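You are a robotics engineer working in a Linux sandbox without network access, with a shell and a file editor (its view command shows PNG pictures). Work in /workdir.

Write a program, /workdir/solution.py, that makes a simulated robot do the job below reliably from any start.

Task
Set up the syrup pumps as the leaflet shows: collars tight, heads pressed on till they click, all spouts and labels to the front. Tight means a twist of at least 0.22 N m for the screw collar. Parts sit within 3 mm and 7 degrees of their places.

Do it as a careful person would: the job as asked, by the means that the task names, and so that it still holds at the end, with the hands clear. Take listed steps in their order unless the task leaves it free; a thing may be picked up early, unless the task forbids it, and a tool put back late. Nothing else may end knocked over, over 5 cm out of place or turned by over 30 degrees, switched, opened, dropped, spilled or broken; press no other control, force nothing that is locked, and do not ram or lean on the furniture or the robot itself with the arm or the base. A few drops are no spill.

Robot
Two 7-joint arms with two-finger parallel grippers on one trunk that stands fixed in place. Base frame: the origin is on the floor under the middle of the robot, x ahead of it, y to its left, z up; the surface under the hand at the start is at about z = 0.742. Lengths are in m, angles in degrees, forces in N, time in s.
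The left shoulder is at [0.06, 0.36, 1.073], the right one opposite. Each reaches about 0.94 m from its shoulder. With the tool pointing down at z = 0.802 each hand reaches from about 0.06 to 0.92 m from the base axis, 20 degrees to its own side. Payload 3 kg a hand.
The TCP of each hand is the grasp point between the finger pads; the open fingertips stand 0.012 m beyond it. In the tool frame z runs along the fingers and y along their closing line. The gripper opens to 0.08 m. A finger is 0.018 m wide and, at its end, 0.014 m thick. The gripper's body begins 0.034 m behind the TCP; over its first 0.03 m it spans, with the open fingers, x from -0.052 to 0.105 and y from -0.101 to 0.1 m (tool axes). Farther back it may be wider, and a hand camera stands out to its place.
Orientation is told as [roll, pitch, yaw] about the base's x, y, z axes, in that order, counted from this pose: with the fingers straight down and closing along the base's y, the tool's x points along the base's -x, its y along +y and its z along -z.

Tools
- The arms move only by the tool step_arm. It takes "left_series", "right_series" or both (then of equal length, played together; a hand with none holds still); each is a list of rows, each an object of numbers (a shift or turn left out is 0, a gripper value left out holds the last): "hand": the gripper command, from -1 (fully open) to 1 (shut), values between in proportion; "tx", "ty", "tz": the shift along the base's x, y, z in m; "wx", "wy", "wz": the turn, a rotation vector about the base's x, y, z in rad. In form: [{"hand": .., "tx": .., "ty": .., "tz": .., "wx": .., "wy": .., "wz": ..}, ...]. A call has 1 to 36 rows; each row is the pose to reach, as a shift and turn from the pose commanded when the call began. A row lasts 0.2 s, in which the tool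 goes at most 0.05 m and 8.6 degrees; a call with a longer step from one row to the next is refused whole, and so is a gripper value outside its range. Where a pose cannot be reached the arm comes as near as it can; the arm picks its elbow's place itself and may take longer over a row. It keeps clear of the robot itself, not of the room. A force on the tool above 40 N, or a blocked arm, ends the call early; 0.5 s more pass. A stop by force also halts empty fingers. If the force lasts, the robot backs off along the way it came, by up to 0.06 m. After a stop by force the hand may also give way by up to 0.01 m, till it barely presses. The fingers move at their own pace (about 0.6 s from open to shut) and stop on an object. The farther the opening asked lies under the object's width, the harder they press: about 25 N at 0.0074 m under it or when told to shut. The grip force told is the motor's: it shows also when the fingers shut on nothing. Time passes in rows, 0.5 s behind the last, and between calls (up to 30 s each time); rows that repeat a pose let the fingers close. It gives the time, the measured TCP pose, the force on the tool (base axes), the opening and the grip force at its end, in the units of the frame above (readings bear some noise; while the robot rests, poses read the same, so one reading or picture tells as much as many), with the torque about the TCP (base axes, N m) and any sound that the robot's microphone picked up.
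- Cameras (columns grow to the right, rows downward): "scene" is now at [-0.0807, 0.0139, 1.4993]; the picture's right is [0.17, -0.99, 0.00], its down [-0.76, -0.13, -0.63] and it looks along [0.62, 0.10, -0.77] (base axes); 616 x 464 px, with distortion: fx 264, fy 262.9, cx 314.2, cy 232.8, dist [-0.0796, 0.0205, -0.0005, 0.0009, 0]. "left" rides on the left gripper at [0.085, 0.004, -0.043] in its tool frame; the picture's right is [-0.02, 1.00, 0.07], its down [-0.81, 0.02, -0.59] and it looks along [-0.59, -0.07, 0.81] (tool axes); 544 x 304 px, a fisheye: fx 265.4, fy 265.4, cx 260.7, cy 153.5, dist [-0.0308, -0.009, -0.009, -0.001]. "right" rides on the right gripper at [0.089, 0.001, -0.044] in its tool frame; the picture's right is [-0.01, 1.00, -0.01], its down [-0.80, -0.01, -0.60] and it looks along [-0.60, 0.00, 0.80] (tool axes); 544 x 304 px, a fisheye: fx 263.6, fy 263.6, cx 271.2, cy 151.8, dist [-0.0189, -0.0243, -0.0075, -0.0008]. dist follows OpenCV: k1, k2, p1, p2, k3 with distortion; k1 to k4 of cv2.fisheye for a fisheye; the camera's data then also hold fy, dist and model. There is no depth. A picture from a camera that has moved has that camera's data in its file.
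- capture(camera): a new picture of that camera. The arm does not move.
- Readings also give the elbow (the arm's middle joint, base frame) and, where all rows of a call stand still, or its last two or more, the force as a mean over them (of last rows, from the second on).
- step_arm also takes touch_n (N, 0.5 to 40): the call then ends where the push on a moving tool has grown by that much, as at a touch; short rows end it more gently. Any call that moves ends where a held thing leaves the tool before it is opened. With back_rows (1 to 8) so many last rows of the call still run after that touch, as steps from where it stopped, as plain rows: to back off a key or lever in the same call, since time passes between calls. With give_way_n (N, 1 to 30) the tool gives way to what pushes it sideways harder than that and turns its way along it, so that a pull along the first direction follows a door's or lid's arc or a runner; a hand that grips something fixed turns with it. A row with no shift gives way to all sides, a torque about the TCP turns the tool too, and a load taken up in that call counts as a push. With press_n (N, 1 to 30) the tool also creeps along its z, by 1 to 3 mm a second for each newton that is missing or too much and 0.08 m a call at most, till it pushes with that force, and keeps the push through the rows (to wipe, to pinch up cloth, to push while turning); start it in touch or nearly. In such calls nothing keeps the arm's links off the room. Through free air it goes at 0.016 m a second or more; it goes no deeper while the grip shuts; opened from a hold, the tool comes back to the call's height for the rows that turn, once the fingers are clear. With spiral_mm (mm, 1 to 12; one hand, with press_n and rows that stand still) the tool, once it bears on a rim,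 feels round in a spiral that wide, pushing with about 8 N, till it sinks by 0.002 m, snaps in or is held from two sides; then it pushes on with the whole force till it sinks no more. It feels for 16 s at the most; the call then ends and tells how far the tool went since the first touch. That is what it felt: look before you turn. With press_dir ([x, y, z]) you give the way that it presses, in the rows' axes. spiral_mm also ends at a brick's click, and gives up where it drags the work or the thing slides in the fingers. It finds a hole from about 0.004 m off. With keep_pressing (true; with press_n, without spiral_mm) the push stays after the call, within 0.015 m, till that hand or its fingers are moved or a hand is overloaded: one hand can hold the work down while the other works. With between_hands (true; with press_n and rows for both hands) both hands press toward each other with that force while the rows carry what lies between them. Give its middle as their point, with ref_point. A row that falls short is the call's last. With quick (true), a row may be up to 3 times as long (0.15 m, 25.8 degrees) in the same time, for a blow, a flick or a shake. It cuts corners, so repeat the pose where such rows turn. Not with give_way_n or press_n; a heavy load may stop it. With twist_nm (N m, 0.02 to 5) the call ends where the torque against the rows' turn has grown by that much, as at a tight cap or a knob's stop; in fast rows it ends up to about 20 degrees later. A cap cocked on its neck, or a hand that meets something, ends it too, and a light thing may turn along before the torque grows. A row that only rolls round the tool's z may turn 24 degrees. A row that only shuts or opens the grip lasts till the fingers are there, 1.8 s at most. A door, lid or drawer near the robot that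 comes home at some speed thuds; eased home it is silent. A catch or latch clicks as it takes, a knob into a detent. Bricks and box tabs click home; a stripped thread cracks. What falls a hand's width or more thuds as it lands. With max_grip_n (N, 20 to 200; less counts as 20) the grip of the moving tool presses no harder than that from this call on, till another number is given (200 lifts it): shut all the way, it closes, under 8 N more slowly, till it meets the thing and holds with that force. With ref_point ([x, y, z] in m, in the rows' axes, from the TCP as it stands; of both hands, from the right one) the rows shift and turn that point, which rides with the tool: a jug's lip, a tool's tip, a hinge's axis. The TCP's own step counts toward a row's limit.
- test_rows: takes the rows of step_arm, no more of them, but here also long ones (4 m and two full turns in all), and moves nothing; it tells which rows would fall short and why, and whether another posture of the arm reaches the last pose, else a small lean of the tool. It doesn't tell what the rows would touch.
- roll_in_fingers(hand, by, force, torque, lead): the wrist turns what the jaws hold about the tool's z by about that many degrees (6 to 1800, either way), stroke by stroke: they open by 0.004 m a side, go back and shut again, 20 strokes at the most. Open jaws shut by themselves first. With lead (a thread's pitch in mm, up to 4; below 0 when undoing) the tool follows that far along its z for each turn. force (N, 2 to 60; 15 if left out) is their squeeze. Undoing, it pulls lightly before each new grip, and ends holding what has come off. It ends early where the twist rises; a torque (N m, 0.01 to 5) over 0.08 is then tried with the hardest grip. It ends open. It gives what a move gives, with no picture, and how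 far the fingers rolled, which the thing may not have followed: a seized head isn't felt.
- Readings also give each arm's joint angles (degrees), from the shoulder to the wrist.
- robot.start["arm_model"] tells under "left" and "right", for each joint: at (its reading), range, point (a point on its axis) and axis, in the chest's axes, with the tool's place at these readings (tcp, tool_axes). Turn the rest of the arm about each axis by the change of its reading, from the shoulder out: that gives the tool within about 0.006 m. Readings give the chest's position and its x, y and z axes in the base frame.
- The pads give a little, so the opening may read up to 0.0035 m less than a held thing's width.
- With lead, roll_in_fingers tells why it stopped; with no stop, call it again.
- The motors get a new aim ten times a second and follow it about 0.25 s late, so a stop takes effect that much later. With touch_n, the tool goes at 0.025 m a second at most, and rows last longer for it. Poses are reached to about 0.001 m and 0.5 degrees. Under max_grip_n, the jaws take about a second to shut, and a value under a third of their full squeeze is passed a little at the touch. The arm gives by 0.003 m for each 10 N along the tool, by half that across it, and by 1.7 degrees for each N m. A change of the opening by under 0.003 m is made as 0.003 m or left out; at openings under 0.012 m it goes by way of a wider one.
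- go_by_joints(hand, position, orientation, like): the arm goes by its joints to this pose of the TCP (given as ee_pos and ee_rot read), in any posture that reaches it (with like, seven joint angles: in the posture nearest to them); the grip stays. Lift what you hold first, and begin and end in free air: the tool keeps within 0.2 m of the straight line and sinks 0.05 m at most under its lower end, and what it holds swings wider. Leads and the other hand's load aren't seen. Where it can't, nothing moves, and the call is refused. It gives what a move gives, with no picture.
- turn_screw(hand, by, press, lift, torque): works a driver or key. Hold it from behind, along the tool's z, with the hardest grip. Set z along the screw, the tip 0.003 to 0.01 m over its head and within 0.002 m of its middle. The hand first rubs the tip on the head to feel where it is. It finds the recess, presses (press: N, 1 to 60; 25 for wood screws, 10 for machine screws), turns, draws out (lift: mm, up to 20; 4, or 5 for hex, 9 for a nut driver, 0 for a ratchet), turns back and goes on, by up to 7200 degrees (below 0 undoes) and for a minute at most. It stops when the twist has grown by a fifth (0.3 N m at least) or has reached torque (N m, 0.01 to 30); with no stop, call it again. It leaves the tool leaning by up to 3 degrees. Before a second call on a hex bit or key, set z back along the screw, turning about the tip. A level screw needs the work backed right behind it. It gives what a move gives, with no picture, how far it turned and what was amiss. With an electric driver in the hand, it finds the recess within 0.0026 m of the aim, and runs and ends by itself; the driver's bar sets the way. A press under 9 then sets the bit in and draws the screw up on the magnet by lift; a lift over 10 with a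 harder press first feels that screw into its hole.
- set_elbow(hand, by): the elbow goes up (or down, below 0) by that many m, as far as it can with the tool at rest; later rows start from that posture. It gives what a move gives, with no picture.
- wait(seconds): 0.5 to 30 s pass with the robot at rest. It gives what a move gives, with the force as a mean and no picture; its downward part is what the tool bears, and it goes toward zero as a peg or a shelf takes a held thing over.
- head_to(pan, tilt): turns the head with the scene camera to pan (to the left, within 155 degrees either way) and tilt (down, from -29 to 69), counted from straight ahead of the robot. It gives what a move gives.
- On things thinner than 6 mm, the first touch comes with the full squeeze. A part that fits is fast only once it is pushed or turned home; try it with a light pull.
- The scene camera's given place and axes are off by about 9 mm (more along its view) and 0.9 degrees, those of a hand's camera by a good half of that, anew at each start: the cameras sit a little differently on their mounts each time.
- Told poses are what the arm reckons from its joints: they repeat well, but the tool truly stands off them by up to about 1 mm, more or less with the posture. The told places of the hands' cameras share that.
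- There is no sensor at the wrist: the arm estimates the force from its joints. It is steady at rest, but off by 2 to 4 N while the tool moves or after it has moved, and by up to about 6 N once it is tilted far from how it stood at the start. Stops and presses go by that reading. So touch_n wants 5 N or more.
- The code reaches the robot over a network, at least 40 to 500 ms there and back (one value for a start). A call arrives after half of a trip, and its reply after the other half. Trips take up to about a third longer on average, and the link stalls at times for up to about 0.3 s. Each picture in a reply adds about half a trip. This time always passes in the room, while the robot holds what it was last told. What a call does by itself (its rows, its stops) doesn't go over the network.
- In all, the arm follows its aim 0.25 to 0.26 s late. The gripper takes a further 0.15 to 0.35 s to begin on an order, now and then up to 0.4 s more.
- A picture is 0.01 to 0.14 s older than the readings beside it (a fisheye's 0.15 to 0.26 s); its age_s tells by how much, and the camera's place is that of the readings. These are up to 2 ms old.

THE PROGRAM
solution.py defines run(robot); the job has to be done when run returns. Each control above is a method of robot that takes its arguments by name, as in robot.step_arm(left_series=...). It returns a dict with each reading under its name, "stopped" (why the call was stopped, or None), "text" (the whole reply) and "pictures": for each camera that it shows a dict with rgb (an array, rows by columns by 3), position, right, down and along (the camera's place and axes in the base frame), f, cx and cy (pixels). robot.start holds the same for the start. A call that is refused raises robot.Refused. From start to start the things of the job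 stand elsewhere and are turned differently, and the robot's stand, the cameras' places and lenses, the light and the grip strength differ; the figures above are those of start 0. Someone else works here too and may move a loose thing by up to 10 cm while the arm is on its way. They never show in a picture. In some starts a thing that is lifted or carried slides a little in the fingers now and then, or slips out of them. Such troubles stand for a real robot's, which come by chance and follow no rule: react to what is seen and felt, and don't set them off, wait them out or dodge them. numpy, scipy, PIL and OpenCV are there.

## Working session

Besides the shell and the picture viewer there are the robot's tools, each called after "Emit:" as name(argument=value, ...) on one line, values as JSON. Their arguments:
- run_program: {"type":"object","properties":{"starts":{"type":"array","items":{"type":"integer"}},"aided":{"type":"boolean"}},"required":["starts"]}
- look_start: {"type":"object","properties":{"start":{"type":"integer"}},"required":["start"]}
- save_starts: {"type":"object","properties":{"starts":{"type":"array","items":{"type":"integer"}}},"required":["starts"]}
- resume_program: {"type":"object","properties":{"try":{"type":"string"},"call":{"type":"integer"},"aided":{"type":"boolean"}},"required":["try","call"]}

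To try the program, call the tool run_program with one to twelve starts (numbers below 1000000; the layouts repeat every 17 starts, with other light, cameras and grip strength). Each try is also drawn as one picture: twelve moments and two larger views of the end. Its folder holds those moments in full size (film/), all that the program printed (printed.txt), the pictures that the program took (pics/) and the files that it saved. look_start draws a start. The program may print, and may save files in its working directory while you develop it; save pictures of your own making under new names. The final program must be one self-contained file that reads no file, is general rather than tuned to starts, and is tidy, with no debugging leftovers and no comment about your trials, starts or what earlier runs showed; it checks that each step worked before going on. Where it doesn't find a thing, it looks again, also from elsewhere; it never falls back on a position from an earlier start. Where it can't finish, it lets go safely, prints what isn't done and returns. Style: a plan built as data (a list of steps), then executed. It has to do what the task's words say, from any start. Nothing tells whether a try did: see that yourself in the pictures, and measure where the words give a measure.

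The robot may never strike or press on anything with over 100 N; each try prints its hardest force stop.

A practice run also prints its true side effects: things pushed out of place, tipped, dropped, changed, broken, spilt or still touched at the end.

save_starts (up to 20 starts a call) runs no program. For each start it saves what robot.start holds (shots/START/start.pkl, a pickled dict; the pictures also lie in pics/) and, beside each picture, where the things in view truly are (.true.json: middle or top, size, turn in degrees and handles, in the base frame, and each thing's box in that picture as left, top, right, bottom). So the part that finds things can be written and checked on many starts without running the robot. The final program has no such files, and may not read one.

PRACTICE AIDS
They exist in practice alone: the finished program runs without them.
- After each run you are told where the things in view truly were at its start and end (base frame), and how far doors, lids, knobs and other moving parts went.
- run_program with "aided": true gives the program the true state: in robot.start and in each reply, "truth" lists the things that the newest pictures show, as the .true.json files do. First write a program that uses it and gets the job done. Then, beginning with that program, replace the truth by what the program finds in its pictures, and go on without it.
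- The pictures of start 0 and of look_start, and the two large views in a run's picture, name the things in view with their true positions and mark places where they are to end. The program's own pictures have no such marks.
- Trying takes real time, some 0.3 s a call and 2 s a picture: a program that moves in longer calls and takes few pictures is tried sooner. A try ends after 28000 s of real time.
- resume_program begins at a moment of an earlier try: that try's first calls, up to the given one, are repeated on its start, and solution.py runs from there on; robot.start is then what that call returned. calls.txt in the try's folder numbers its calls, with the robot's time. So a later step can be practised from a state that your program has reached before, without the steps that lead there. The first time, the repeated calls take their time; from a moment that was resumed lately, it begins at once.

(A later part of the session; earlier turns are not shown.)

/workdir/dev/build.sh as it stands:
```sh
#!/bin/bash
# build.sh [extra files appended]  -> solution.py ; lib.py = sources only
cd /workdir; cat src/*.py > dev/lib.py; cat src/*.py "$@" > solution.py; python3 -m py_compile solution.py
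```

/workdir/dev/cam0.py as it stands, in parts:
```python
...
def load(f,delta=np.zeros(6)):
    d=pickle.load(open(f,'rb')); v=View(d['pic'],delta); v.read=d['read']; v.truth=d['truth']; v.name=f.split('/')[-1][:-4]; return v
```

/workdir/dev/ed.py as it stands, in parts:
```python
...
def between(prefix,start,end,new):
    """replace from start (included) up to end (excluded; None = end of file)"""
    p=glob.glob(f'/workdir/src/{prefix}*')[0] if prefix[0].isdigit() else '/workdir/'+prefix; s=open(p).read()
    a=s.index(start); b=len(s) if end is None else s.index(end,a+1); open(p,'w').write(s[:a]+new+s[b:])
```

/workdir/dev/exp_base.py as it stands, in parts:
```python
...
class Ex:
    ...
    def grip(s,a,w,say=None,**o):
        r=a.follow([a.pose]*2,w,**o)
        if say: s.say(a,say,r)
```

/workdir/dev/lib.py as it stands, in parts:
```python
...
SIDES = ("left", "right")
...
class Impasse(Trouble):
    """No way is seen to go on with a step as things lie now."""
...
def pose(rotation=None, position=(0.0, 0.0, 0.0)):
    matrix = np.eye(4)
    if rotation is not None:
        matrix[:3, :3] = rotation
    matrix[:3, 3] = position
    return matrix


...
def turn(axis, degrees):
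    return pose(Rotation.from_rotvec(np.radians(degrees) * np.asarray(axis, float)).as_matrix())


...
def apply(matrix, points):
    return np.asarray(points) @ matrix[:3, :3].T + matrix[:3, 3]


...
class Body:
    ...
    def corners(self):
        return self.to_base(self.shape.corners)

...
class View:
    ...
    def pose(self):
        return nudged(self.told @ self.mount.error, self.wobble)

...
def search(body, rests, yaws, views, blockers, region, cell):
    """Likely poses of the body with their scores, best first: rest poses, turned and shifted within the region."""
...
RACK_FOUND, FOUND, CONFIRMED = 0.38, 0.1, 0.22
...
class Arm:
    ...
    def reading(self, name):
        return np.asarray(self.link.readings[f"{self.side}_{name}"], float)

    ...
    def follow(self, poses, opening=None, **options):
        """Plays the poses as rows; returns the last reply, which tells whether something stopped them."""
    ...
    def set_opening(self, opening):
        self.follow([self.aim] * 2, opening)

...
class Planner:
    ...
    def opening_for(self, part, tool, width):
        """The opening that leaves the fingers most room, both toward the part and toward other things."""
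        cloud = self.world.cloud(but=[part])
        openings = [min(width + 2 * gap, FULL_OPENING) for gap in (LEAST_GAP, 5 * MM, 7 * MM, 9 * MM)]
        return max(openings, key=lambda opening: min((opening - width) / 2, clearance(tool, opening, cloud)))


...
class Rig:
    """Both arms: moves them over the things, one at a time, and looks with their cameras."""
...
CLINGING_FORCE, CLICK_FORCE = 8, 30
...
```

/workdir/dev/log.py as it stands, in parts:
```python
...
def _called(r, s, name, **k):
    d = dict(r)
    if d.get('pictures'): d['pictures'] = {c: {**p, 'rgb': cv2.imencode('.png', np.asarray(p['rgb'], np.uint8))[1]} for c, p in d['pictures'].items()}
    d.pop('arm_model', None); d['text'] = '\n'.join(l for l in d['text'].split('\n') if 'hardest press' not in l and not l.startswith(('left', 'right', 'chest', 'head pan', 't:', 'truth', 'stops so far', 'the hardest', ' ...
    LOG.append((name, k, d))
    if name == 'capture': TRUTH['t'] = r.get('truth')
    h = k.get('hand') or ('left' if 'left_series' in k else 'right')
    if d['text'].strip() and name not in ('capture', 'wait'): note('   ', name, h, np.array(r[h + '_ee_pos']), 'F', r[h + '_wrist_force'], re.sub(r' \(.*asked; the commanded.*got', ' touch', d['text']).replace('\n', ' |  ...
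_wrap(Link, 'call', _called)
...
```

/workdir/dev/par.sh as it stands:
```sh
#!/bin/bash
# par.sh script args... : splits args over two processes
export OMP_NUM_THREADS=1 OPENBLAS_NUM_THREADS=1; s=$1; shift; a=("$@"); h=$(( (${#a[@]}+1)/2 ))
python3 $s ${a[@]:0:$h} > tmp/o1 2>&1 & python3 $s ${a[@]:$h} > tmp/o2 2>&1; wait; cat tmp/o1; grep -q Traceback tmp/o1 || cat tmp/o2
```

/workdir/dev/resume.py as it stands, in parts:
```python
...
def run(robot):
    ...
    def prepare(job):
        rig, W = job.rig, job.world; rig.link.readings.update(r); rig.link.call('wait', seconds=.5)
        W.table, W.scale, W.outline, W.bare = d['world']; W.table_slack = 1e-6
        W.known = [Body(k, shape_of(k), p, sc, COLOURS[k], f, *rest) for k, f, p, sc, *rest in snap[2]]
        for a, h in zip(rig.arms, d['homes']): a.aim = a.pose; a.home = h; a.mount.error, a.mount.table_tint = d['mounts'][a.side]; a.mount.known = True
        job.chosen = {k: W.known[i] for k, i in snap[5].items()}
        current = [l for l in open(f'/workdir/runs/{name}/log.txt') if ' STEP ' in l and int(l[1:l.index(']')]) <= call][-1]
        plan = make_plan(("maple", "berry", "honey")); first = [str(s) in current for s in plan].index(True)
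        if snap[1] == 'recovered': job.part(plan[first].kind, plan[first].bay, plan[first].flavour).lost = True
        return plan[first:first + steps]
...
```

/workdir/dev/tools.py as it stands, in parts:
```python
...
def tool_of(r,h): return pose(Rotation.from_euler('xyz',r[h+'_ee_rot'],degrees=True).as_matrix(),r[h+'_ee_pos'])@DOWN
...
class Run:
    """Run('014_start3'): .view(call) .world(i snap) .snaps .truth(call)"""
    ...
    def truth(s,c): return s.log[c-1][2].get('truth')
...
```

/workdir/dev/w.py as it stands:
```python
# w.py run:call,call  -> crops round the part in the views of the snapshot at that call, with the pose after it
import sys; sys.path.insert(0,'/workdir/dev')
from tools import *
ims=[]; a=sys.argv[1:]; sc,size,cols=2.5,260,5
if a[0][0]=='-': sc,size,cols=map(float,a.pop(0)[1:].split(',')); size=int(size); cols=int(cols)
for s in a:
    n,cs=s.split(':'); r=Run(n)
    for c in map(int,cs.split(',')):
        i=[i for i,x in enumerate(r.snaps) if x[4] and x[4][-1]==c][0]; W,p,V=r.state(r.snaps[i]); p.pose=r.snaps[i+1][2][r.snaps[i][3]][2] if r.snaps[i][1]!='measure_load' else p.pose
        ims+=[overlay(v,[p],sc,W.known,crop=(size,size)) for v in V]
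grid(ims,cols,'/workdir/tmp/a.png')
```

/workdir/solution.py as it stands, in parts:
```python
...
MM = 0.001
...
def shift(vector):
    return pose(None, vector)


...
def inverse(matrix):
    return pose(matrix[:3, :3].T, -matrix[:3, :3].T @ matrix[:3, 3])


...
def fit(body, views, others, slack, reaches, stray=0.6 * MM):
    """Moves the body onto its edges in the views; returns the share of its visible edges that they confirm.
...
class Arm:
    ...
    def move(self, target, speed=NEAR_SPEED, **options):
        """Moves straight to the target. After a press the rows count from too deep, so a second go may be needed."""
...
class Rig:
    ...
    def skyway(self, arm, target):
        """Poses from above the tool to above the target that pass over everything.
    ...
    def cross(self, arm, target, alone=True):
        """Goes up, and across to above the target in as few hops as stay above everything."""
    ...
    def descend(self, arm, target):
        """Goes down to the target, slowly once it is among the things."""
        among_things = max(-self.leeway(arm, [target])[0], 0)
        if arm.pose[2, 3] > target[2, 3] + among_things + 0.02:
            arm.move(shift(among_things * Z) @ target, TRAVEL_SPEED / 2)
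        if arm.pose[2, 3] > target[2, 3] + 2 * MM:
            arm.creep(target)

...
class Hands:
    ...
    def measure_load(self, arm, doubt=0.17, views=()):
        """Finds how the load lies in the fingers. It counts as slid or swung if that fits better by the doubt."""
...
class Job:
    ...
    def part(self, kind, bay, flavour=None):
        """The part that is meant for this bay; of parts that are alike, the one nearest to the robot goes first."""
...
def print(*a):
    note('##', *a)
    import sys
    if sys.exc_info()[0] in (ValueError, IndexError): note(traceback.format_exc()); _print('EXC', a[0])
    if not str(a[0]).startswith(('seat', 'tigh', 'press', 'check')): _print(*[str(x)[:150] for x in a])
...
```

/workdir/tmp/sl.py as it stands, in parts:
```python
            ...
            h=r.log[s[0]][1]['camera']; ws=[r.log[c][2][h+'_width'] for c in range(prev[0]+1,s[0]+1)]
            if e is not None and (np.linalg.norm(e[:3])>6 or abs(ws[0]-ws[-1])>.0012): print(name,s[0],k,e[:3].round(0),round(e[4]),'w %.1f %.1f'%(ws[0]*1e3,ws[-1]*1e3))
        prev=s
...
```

```bash
cd /workdir && dev/e <<'E'
sub('70','''        merits = {held: fit(held, views, others, slack, (5, 4, 4, 3, 3), stray=0.4 * MM)}
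''','''        merit = fit(held, views, others, slack, (5, 4, 4, 3, 3), stray=0.4 * MM)
        merits, trust = ({}, 0) if arm.has_closed_in else ({held: merit}, merit)
''')
sub('70','''50 * distance * merits[held]''','''50 * distance * trust''')
sub('70','''        arm.grip = replace(arm.grip, tool=inverse(part.pose) @ tool)

''','''        arm.grip = replace(arm.grip, tool=inverse(part.pose) @ tool, width=min(arm.grip.width, arm.opening + 3 * MM))

    def carry(self, arm, place):
        """Lifts the load, higher if it has slid, brings it over the place and sees how it lies in the fingers."""
        arm.move(self.rig.skyway(arm, place @ arm.grip.tool)[0])
        if arm.has_closed_in:
            self.measure_load(arm)
        self.rig.cross(arm, place @ arm.grip.tool)
        self.measure_load(arm)

''')
sub('70','''        self.rig.cross(arm, shift(height * Z) @ goal @ arm.grip.tool)
        self.measure_load(arm)
''','''        self.carry(arm, shift(height * Z) @ goal)
''')
sub('70','''        self.rig.cross(arm, place @ arm.grip.tool)
        self.measure_load(arm)
        self.rig.descend(arm, shift(25''','''        self.carry(arm, place)
        self.rig.descend(arm, shift(25''')
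sub('50','''    @property
    def camera(self):''','''    @property
    def has_closed_in(self):
        """Whether the fingers have slid onto a thinner part of the load."""
        return self.opening < self.grip.width - 5 * MM

    @property
    def camera(self):''')
E
grep -n "grip.width" src/50* src/70* | cut -c1-170; dev/C 041_start98 141 149 60; dev/L 041_start98 135 147 200 | grep legs;  dev/p <<'E'
r=Run('041_start98')
last=None
for c in r.caps:
    if 135<c<230:
        s=[(np.round(t['centre'],3).tolist(),round(t['tilt'])) for t in r.truth(c) or [] if 'berry plate' in t['name']]
        if s!=last: print(c,s)
        last=s
E
grep -A12 Traceback runs/041_start98/log.txt | grep -v "\^\|~~" | grep -v "solution.py\", line [0-9]*, in new" | head -5;  grep -B6 "^ValueError\|^IndexError" runs/041_start98/log.txt | grep -v "\^\|~~" | cut -c1-150 | sort | uniq -c | sort -rn | head
```

```text
src/50_arm.py:150:        return self.opening < self.grip.width - 5 * MM
src/50_arm.py:190:            if "left the tool" in (reply["stopped"] or "") or self.opening < 0.6 * self.grip.width - 2.5 * MM:
src/70_handling.py:66:        if not grip.width * (0.6 if grip.rough else 1) - 4.5 * MM < arm.opening < grip.width + 2.5 * MM:
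src/70_handling.py:75:        opening = self.planner.opening_for(part, part.pose @ grip.tool, grip.width)
src/70_handling.py:93:        self.rig.travel(taker, part.pose @ approach, second.grip.width + 4 * LEAST_GAP, alone=False)
src/70_handling.py:101:        self.let_go(giver, giver.grip.width + 3 * LEAST_GAP)
src/70_handling.py:123:        arm.grip = replace(arm.grip, tool=inverse(part.pose) @ tool, width=min(arm.grip.width, arm.opening + 3 * MM))
src/70_handling.py:144:                if clearance(shift(arm.grip.drop * Z) @ seated, arm.grip.width, self.world.cloud([part])) < -2 * MM:
src/70_handling.py:164:        opening = opening or self.planner.opening_for(part, arm.pose, max(arm.opening, arm.grip.width))
141 step l 373.8 [0.45  0.05  0.889] [   0    0 -150] w 0.0638 [1.9, 2.1, -1.3]  (2, [0.0, 0.0, 0.0]) 
142 step l 378.6 [0.45  0.051 0.79 ] [   0    0 -150] w 0.0638 [-0.8, 0.8, 3.5] 9 (10, [0.0, 0.0, -0.099]) 
143 capt l None [0.45  0.051 0.79 ] [   0    0 -150] w 0.0638 [-0.8, 0.8, 3.5]   taken
144 step l 381.1 [0.451 0.051 0.759] [   0    0 -150] w 0.0638 [-1.0, -0.1, 1.0] 9 (4, [-0.0, -0.0, -0.031]) 
145 step l 383.0 [0.451 0.051 0.759] [   0    0 -150] w 0.0471 [0.3, -0.4, 0.7]  (2, [0.0, 0.0, 0.0]) 
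146 step l 386.6 [0.451 0.051 0.904] [   0    0 -150] w 0.0471 [0.8, 0.4, 0.2]  (14, [0.0, 0.0, 0.145]) 
147 go_b l 389.1 [0.498 0.058 0.905] [  0   0 -85] w 0.0118 [0.9, 1.4, 0.6]   heard: thud|stopped (left hand): the held thing left the too
148 step l 390.6 [0.498 0.058 0.905] [  0   0 -85] w 0.0201 [0.3, -0.3, -0.4]  (2, [0.0, 0.0, 0.0]) heard: thud, thud
149 step r 391.6 [ 0.323 -0.423  1.143] [0 0 0] w 0.0802 [0.6, -0.7, -0.6]  (2, [0.0, 0.0, 0.0]) 
[139] legs [('left', 46, 0, 'lean', 0, [0.563, 0.078, 0.737])] True from [0.451 0.051 0.749]
137 [([0.451, 0.051, 0.749], 0)]
153 [([0.53, 0.094, -0.005], 90)]
[1276] Traceback (most recent call last):
  File "solution.py", line 2362, in carry_out
    if getattr(self, step.action)(step):
  File "solution.py", line 2309, in seat
    self.hands.bring(part, goal)
      7 ValueError: matmul: Input operand 1 has a mismatch in its core dimension 0, with gufunc signature (n?,k),(k,m?)->(n?,m?) (size 0 is different from 4)
      7 --
      7   File "solution.py", line 1662, in legs
      7   File "solution.py", line 1562, in costs
      7     tools = (np.array(places)[:, None] @ np.array([grip.tool for grip in grips])).reshape(-1, 4, 4)
      7     resting = self.costs(part, rests, grips)
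      7     r = old(*a, **k)
      1 IndexError: index -1 is out of bounds for axis 0 with size 0
      1     slices_having_nans = np.isnan(arr[-1, ...])
```

```bash
cd /workdir; dev/L 041_start98 226 257 150 | head -12; python3 dev/w.py 041_start98:234
```

```text
[226] search_for moved 292.3 83.9 err 53.6 -352.1 739.8 yaw 96 tilt 1/90
[226] -> [ 0.584 -0.258 0.735]
[236] remeasure True 0.36 0.67 moved 0.5 0.8 err 53.0 -352.0 739.8 yaw 95 tilt 1/90
[249] find_print 0.5 0.5 0.3 0.3 moved 0.0 0.0 err 53.0 -352.0 739.8 yaw 95 tilt 1/90
[249] legs [('right', 7, np.float64(3.4), 'rough', 1, [0.45, 0.05, 0.732])] False from [ 0.583 -0.258 0.735]
[254] confirm True 0.57 0.62 0.63 moved 0.3 0.1 err 53.3 -352.0 739.8 yaw 95 tilt 1/90
[257] ## seat berry plate (bay 2): plate has slipped out of fingersTraceback (most recent call last):
  File "/workdir/dev/w.py", line 9, in <module>
    i=[i for i,x in enumerate(r.snaps) if x[4] and x[4][-1]==c][0]; W,p,V=r.state(r.snaps[i]); p.pose=r.snaps[i+1][2][r.snaps[i][3]][2] if r.snaps[i][1]!='measure_load' else p.pose
      ~~~~~~~~~~~~~~~~~~~~~~~~~~~~~~~~~~~~~~~~~~~~~~~~~~~~~~~~~^^^
IndexError: list index out of range
```

View /workdir/tmp/a.png

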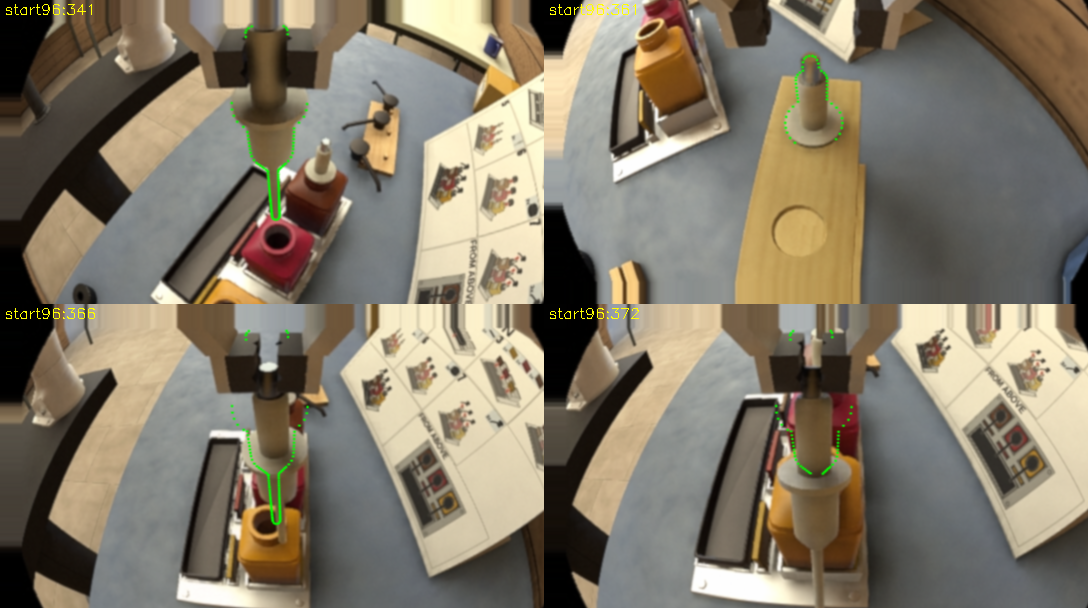

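```bash
cd /workdir && dev/L 041_start100 160 184 190 | grep -v find_print; dev/C 041_start100 172 181 50; echo; dev/L 041_start92 222 243 190 | grep -v find_print;  dev/C 041_start92 232 240 50; grep -h "limit" runs/041_start97/log.txt | cut -c1-200
```

```text
[160] confirm True 0.46 0.46 0.53 moved 0.5 0.1 err -0.3 -0.5 -0.1 yaw 0 tilt 0/0
[163] legs [('left', 50, 0, 'lean', 0, [0.652, 0.211, 0.736])] True from [0.479 0.556 0.784]
[167] confirm True 0.48 0.47 0.54 moved 0.1 0.1 err -0.3 -0.5 -0.1 yaw 0 tilt 0/0
[172] measure_load 0.74 0.76 0.65 max 0.76 moved 0.7 0.1 err -0.2 0.7 0.4 yaw 0 tilt 0/0
[175] step_arm left [0.6522 0.2103 0.814 ] F [-0.3, 0.8, 2.7] stopped in row 15 touch
[175] lowered [ 0.5 -0.1 0.9]
[184] confirm False 0.08 moved 0.0 0.0 err 45.1 -118.4 21.0 yaw -110 tilt 0/78
172 capt l None [0.651 0.211 0.953] [0 0 4] w 0.0504 [-0.7, 0.4, 1.9]   taken
173 step l 421.8 [0.652 0.21  0.855] [0 0 4] w 0.0504 [-0.6, -1.2, 1.9] 9 (10, [0.001, -0.0, -0.099]) 
174 step l 422.7 [0.652 0.21  0.855] [0 0 4] w 0.0504 [-0.5, -1.2, 1.9] 9 (2, [0.0, 0.0, -0.0]) 
175 step l 426.6 [0.652 0.21  0.814] [0 0 4] w 0.0504 [-0.3, 0.8, 2.7] 5.5 (15, [0.0, 0.0, -0.044]) stopped in row 15 (left hand): the force on the to
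176 step l 428.0 [0.652 0.214 0.814] [0 0 4] w 0.0672 [-2.4, 6.9, 1.0]  (2, [0.0, 0.0, 0.0]) 
177 step l 429.8 [0.651 0.211 0.867] [0 0 4] w 0.0684 [-0.7, 0.3, 1.0]  (6, [0.0, 0.0, 0.053]) 
178 step l 430.7 [0.653 0.214 0.867] [0 0 4] w 0.0684 [0.8, -0.1, 1.8]  (2, [0.001, 0.003, 0.0]) 
179 step l 432.1 [0.652 0.214 0.89 ] [0 0 4] w 0.0684 [1.1, -0.8, 3.5]  (3, [0.0, -0.0, 0.022]) 
180 go_b l 433.5 [0.674 0.196 0.898] [ 0 16  0] w 0.0684 [1.4, -0.2, 0.6]   
181 step l 434.7 [0.674 0.196 0.899] [ 0 16  0] w 0.0801 [1.5, -0.2, 1.6]  (2, [0.0, 0.0, 0.0]) 

[224] legs [('right', 51, 1, 'lean', 0, [0.682, -0.184, 0.741])] True from [0.624 0.199 0.79 ]
[228] confirm True 0.57 0.57 0.6 moved 0.1 0.1 err 0.5 -0.6 -0.5 yaw 0 tilt 0/0
[233] measure_load 0.51 0.5 0.41 max 0.51 moved 0.4 0.1 err 1.0 -0.2 0.6 yaw -1 tilt 0/0
[235] step_arm right [ 0.6688 -0.1809 0.8195] F [-1.3, -1.1, 1.4] stopped in row 15 touch
[235] lowered [0.8 0.1 0.8]
[243] confirm False 0.13 moved 0.0 0.0 err -2.8 -17.0 -11.2 yaw 0 tilt 0/32
232 go_b r 545.2 [ 0.668 -0.181  0.958] [  0   0 168] w 0.0513 [-0.8, 1.2, -0.3]   
233 capt r None [ 0.668 -0.181  0.958] [  0   0 168] w 0.0513 [-0.8, 1.2, -0.3]   taken
234 step r 550.4 [ 0.668 -0.181  0.861] [  0   0 168] w 0.0513 [-0.7, -0.1, 1.0] 9 (10, [-0.0, 0.0, -0.098]) 
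235 step r 554.4 [ 0.669 -0.181  0.82 ] [  0   0 168] w 0.0513 [-1.3, -1.1, 1.4] 5.5 (15, [-0.0, -0.0, -0.044]) stopped in row 15 (right hand): the force on the t
236 step r 555.8 [ 0.668 -0.181  0.82 ] [  0   0 168] w 0.0582 [-0.4, -0.4, 0.7]  (2, [0.0, 0.0, 0.0]) 
237 step r 557.6 [ 0.667 -0.181  0.874] [  0   0 168] w 0.0582 [0.8, 0.6, -1.4]  (6, [-0.001, 0.0, 0.054]) 
238 step r 559.1 [ 0.667 -0.18   0.895] [  0   0 168] w 0.0582 [-0.2, 0.9, -0.7]  (3, [-0.001, 0.0, 0.021]) 
239 go_b r 561.4 [ 0.666 -0.178  0.905] [  0  16 120] w 0.0582 [0.1, -1.4, 0.9]   
240 step r 562.8 [ 0.666 -0.178  0.905] [  0  16 120] w 0.0801 [0.1, -1.3, 0.8]  (2, [0.0, 0.0, 0.0]) 
[663]     step_arm left [0.583  0.15   0.9242] F [-1.6, 0.8, -0.6] heard: snap | stopped in row 4 (left hand): the force on the tool passed its limit at 40 N (the readings are f
```

```bash
cd /workdir; cat > tmp/cl.py <<'E'
import sys; sys.path.insert(0,'/workdir/dev')
from tools import *
import re
n={}
for name in sys.argv[1:]:
    r=Run(name); L=open(f'/workdir/runs/{name}/log.txt').read().split('\n'); kind=None
    for i,l in enumerate(L):
        if ' STEP ' in l: kind=re.search(r'(\w+) \(bay',l)[1]
        if 'lowered' in l and kind!='head':
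            c=int(l[1:l.index(']')]); h='left' if 'left_series' in r.log[c][1] else 'right'; n[kind]=n.get(kind,0)+1
            d0,d1=r.log[c-1][2],r.log[c][2]; t0,t1=tool_of(d0,h),tool_of(d1,h); dy=(inverse(t0)@t1)[1,3]*1e3; f=np.dot(d1[h+'_wrist_force'],t1[:3,1])
            rock=len(r.log[c+1][1].get(h+'_series',[]))==12
            nx=[x for x in L[i:i+8] if 'confirm' in x]; e=re.search(r'err (\S+) (\S+) (\S+)',nx[0]) if nx else None; e=np.array(e.groups(),float) if e else np.zeros(3)
            if rock or abs(dy)>1.5 or abs(f)>4.5 or np.abs(e).max()>6: print(name,c,kind,'dy %.1f f %.1f'%(dy,f),'rock'*rock,e,'w %.1f %.1f'%(d0[h+'_width']*1e3,d1[h+'_width']*1e3),'scale %.2f'%r.w[1])
print(n)
E
dev/par.sh tmp/cl.py $(ls runs | grep '^0\(20\|21\|29\|31\|38\|39\|41\)_' | grep -v 'start71\|021_start1[123]') | sed 's/_start/_/'
```

```text
020_1 83 plate dy 3.1 f 9.2  [ 0.7  0.1 -0.3] w 4.3 10.7 scale 0.97
020_2 98 plate dy 1.7 f 2.5  [ 0.8 -0.  -0.3] w 4.5 11.8 scale 1.03
020_6 197 plate dy -0.1 f 1.2  [-0.1 -4.5  7. ] w 3.5 22.6 scale 0.92
020_6 370 plate dy 3.2 f 6.1  [-0.4 -0.5  0.2] w 3.8 10.9 scale 0.92
021_16 128 plate dy 3.1 f 6.8  [-0.8  2.  -0.9] w 4.1 10.3 scale 0.90
021_16 227 bottle dy -4.9 f -14.4  [-139.4  -30.    32.6] w 50.9 65.8 scale 0.90
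021_16 501 bottle dy -3.4 f -9.3  [ 0.4 -0.3 -1.4] w 50.6 66.7 scale 0.90
031_41 266 plate dy -0.1 f -1.0  [-0.5  0.7 -6.9] w 4.2 12.3 scale 0.91
031_47 225 bottle dy -2.6 f -5.7  [ 0.5 -0.2 -1.2] w 50.5 63.5 scale 0.90
031_49 189 bottle dy -4.9 f -11.0 rock [ 0.7  0.2 -0.6] w 50.6 67.4 scale 0.90
031_49 224 bottle dy 0.0 f 0.4  [20.8  1.2 -0.6] w 50.3 50.6 scale 0.90
031_49 309 bottle dy -3.2 f -11.6 rock [ 0.5  0.3 -0.6] w 50.3 67.1 scale 0.90
031_50 125 plate dy 3.6 f 10.4 rock [ 0.4 -0.5 -0.8] w 3.6 10.8 scale 0.90
031_50 248 bottle dy 3.8 f 9.8 rock [-0.4  0.2 -1.3] w 50.4 67.2 scale 0.90
{'trough': 31, 'plate': 113, 'bottle': 93, 'stem': 95, 'collar': 88}
039_79 192 plate dy 2.8 f 6.9  [ 1.5  0.3 -0.3] w 4.3 10.9 scale 0.98
039_79 674 collar dy 0.0 f 0.3  [ 0.7  0.7 -9.3] w 41.3 60.2 scale 0.98
039_81 242 bottle dy 1.8 f 8.4 rock [ 0.9 -0.7 -1.3] w 50.4 63.3 scale 0.90
039_83 316 bottle dy 3.7 f 11.2 rock [ 0.5 -0.  -0.6] w 50.4 66.8 scale 0.90
039_87 65 trough dy -0.1 f -1.6  [  6.  -55.8  -3.8] w 2.7 17.6 scale 1.03
041_100 175 bottle dy 3.6 f 7.1  [  45.1 -118.4   21. ] w 50.4 67.2 scale 0.90
041_100 335 bottle dy 4.5 f 15.7 rock [-0.2 -0.2 -1. ] w 50.4 65.7 scale 0.90
041_101 119 plate dy 3.4 f 7.3  [ 0.1 -0.1 -0.6] w 3.9 10.5 scale 0.90
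041_91 97 plate dy 3.5 f 7.8  [-0.6 -0.2 -0.9] w 4.0 10.7 scale 0.92
041_91 211 bottle dy 3.7 f 11.4 rock [-0.7  0.2 -1.6] w 51.7 68.0 scale 0.92
041_92 235 bottle dy -0.1 f 0.5  [ -2.8 -17.  -11.2] w 51.3 58.2 scale 0.91
041_96 387 stem dy 0.0 f 0.3  [  -2.7 -101.5   -0.2] w 6.8 23.8 scale 0.98
{'trough': 31, 'plate': 92, 'bottle': 95, 'stem': 91, 'collar': 91}
```

```bash
cd /workdir; cat > dev/exp7.py <<'E'


def run(robot):
    import pickle
    name, call, side, mode = open('/workdir/tmp/exp7.txt').read().split()
    d = pickle.load(open(f'/workdir/runs/{name}/log.pkl', 'rb')); r = dict(d['start'])
    for l in d['log'][:int(call)]: r.update(l[2])
    class Robot:
        start = d['start']; Refused = robot.Refused
        def __getattr__(s, n): return getattr(robot, n)
    rig = Rig(Robot()); rig.link.readings.update(r); rig.link.call('wait', seconds=.5)
    arm = rig.arms[SIDES.index(side)]; arm.aim = t0 = arm.pose
    def show(tag):
        T = rig.link.call('capture', camera=side)['truth']
        t = min([t for t in T if 'bottle' in t['name']], key=lambda t: np.linalg.norm(t0[:3, 3] - t['centre']))
        print(tag, np.round(apply(inverse(t0), np.array(t['centre'])) * 1e3, 1), t['tilt'], 'tool', np.round((inverse(t0) @ arm.pose)[:3, 3] * 1e3, 1), 'F', np.round(arm.reading('wrist_force') @ t0[:3, :3], 1), arm.opening)
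    show('held'); arm.set_opening(arm.opening + 7 * MM); show('open')
    swing_ = (1, 2, 3, 2, 1, 0, -1, -2, -3, -2, -1, 0)
    for m in mode:
        if m == 'z': arm.follow([t0 @ turn(Z, 3 * s) for s in swing_])
        if m == 'y': arm.follow([t0 @ turn(Y, 3 * s) for s in swing_])
        if m == '+': arm.follow([t0 @ shift(3 * MM * Y)] * 2)
        if m == '-': arm.follow([t0 @ shift(-3 * MM * Y)] * 2)
        show(m)
    for h in (12, 30, 54): arm.move(shift(h * MM * Z) @ t0); show(f'up{h}')
E
echo "041_start92 235 right z" > tmp/exp7.txt; dev/build.sh dev/exp7.py
```

```text
(no output)
```

Emit:
resume_program(try="041_start92", call=235, aided=true)

```text
start 92: the program ran to its end; ended at 565 s after 12 calls; force stops 0; side effects: none; picture: runs/042_start92/film.png
truly, at the start (base frame, m): drip trough middle [0.508, -0.015, 0.744], turned -107.0 degrees; maple plate middle [0.582, -0.485, 0.757], turned 107.0 degrees; maple bottle middle [0.773, 0.386, 0.79], turned -158.0 degrees; pump stem middle [0.817, -0.285, 0.812], turned 146.0 degrees; berry plate middle [0.541, -0.348, 0.757], turned 107.0 degrees; berry bottle middle [0.644, 0.105, 0.79], turned 54.0 degrees; pump stem middle [0.783, -0.327, 0.812], turned -55.0 degrees; honey plate middle [0.562, -0.417, 0.757], turned 107.0 degrees; honey bottle middle [0.623, 0.2, 0.79], turned -43.0 degrees; pump stem middle [0.749, -0.368, 0.812], turned 136.0 degrees; screw collar middle [0.492, -0.186, 0.745], turned -87.0 degrees; pump head middle [0.848, 0.208, 0.747], turned 63.0 degrees; screw collar middle [0.453, -0.303, 0.745], turned -144.0 degrees; pump head middle [0.793, 0.125, 0.759], turned -115.0 degrees; screw collar middle [0.395, -0.421, 0.745], turned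 50.0 degrees; pump head middle [0.736, 0.075, 0.76], turned -82.0 degrees
truly, at the end (base frame, m): drip trough middle [0.616, -0.091, 0.749], turned -103.0 degrees; maple plate middle [0.67, -0.024, 0.758], turned -102.0 degrees; maple bottle middle [0.716, -0.034, 0.795], turned -102.0 degrees; pump stem middle [0.817, -0.285, 0.812], turned 146.0 degrees; berry plate middle [0.653, -0.099, 0.758], turned -102.0 degrees; berry bottle middle [0.699, -0.109, 0.795], turned -102.0 degrees; pump stem middle [0.783, -0.327, 0.812], turned -55.0 degrees; honey plate middle [0.636, -0.174, 0.758], turned -103.0 degrees; honey bottle middle [0.683, -0.183, 0.795], turned -103.0 degrees; pump stem middle [0.749, -0.368, 0.812], turned 136.0 degrees; screw collar middle [0.492, -0.186, 0.745], turned -87.0 degrees; pump head middle [0.848, 0.208, 0.747], turned 63.0 degrees; screw collar middle [0.453, -0.303, 0.745], turned -144.0 degrees; pump head middle [0.793, 0.125, 0.759], turned -115.0 degrees; screw collar middle [0.395, -0.421, 0.745], turned 50.0 degrees; pump head middle [0.736, 0.075, 0.76], turned -82.0 degrees
held [14.5  0.1 24.4] 0 tool [0. 0. 0.] F [-0.9  1.  -0.8] 0.0513
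open [14.   2.3 22.4] 3 tool [-0.  -0.1  0.1] F [-1.   0.4 -0.5] 0.0582
z [15.3 -1.1 24.4] 0 tool [ 0.1  0.3 -0.1] F [ 0.5 -0.9 -0.9] 0.0582
up12 [15.3 -1.1 24.4] 0 tool [ -0.4   0.2 -12. ] F [ 0.4 -0.3 -0.4] 0.0582
up30 [15.3 -1.1 24.4] 0 tool [ -0.4  -0.2 -30. ] F [ 0.7 -0.9  0. ] 0.0582
up54 [15.3 -1.1 24.4] 0 tool [ -0.2   0.  -54.1] F [ 0.2 -1.6 -0.2] 0.0582
```

```bash
cd /workdir && dev/e <<'E'
between('70','''        """Opens the fingers, rocks them loose''','''                arm.follow([arm.aim @ turn(axis''','''        """Opens the fingers and draws them back from the load.

        They are rocked loose if a pad clings to it; at a bottle's thin wall that need not show as a pull."""
        part, arm.load = arm.load, None
        opening = opening or self.planner.opening_for(part, arm.pose, max(arm.opening, arm.grip.width))
        arm.set_opening(opening)
        for again, (axis, angle) in enumerate([(Z, 3), (Y, 3), (Z, 5), (Y, 5)]):
            pull = abs(arm.reading("wrist_force") @ arm.pose[:3, 1])
            if arm.opening < opening - 4 * MM or pull > CLINGING_FORCE or (part.kind == "bottle" and not again):
''')
sub('40','''        return [trial for trial in trials if trial.corners[:, 2].min() > self.table - 4 * MM]
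''','''        return [trial for trial in trials if not self.sunk(trial)]
''')
sub('40','''    def settle(self, body, views, others):''','''    def sunk(self, body):
        return body.corners[:, 2].min() < self.table - 4.5 * MM

    def settle(self, body, views, others):''')
sub('40','''        if body.on_a_face and not clearly:''','''        if body.on_a_face and (self.sunk(tipped) or not clearly):''')
sub('40','''            if (merits[trial] > max([FOUND] + [0.5 * merits[best] for best in chosen])
''','''            if (merits[trial] > max([FOUND] + [0.5 * merits[best] for best in chosen]) and not self.sunk(trial)
''')
sub('55','''        useful = np.flatnonzero(np.isfinite(np.minimum(taking, seating)).any((0, 1)))
''','''        if np.isinf(seating).all():
            raise Impasse(f"the fingers can't get at the {part.kind}'s seat")
        useful = np.flatnonzero(np.isfinite(np.minimum(taking, seating)).any((0, 1)))
''')
sub('40','''        strength = np.linalg.norm(logs[:, :2], axis=1)
        return np.median(logs[strength >= np.percentile(strength, 40)], axis=0)
''','''        strongest = np.argsort(np.linalg.norm(logs[:, :2], axis=1))[len(logs) * 2 // 5:]
        return np.median(logs[strongest], axis=0) if len(logs) else np.zeros(3)
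''')
E
cat tmp/ts.py | head -30
```

```text
import sys; sys.path.insert(0,'/workdir/dev')
from tools import *
def cases(name):
    r=Run(name); seen={}
    for i,x in enumerate(r.snaps[:-1]):
        if x[1]!='search_for': continue
        nxt=[c for c in r.caps if x[0]<c<=r.snaps[i+1][0]]
        n=len(nxt)-len([c for c in r.snaps[i+1][4] if c>x[0]])
        if n!=5 and not (r.snaps[i+1][1]=='search_for' and len(nxt)==5): continue
        W,p,v=r.state((*x[:4],[],*x[5:])); calls=list(x[4])+nxt[:5]
        T={tuple(t["centre"]):t for c in calls[-5:] for t in r.truth(c) or [] if t['name'].endswith(p.kind) and (not p.flavour or p.flavour in t['name'])}
        T=[t for t in T.values() if all(np.linalg.norm(b.middle-t['centre'])>.012 for b in W.bodies(p.kind,but=[p]))]
        if not T: continue
        t=min(T,key=lambda t:np.linalg.norm(p.middle-t['centre']))
        if np.abs(p.middle-t['centre'])[:2].max()>.13: continue
        key=(p.kind,tuple(np.round(t['centre'],2)))
        seen[key]=seen.get(key,0)+1
        if seen[key]>1: continue
        yield r,x[0],W,p,calls,t
if __name__=='__main__':
  for name in sys.argv[1:]:
    for r,c,W,p,calls,t in cases(name):
        views=[r.view(k) for k in calls]; s=p.middle[:2]; t0=time.process_time()
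        W.find_again(p,views,.13); e=err(p,[t])
        if p.kind in('plate','collar'): e[4]=min(abs(e[4]),abs(e[4]+2*t['tilt']-180))
        bad=np.abs(e[:3]).max()>4 or abs(e[4])>10
        print('BAD' if bad else 'ok ',name,c,p.kind,'tilt',t['tilt'],'foot %.0f'%((t['foot_top_z'][0]-W.table)*1e3),e.round(0),'%.0fs'%(time.process_time()-t0),flush=True)
```

```bash
cd /workdir && ls && wc -l src/* && cat dev/build.sh
```

```text
__pycache__
dev
pics
runs
shots
solution.py
src
start0
tmp
   213 src/00_geometry.py
   131 src/10_models.py
    88 src/20_camera.py
    58 src/25_colour.py
   160 src/30_fit.py
   110 src/35_search.py
   411 src/40_world.py
   267 src/50_arm.py
   252 src/55_planning.py
   248 src/60_rig.py
   311 src/70_handling.py
   167 src/80_plan.py
  2416 total
#!/bin/bash
# build.sh [extra files appended]  -> solution.py ; lib.py = sources only
cd /workdir; cat src/*.py > dev/lib.py; cat src/*.py "$@" > solution.py; python3 -m py_compile solution.py
```

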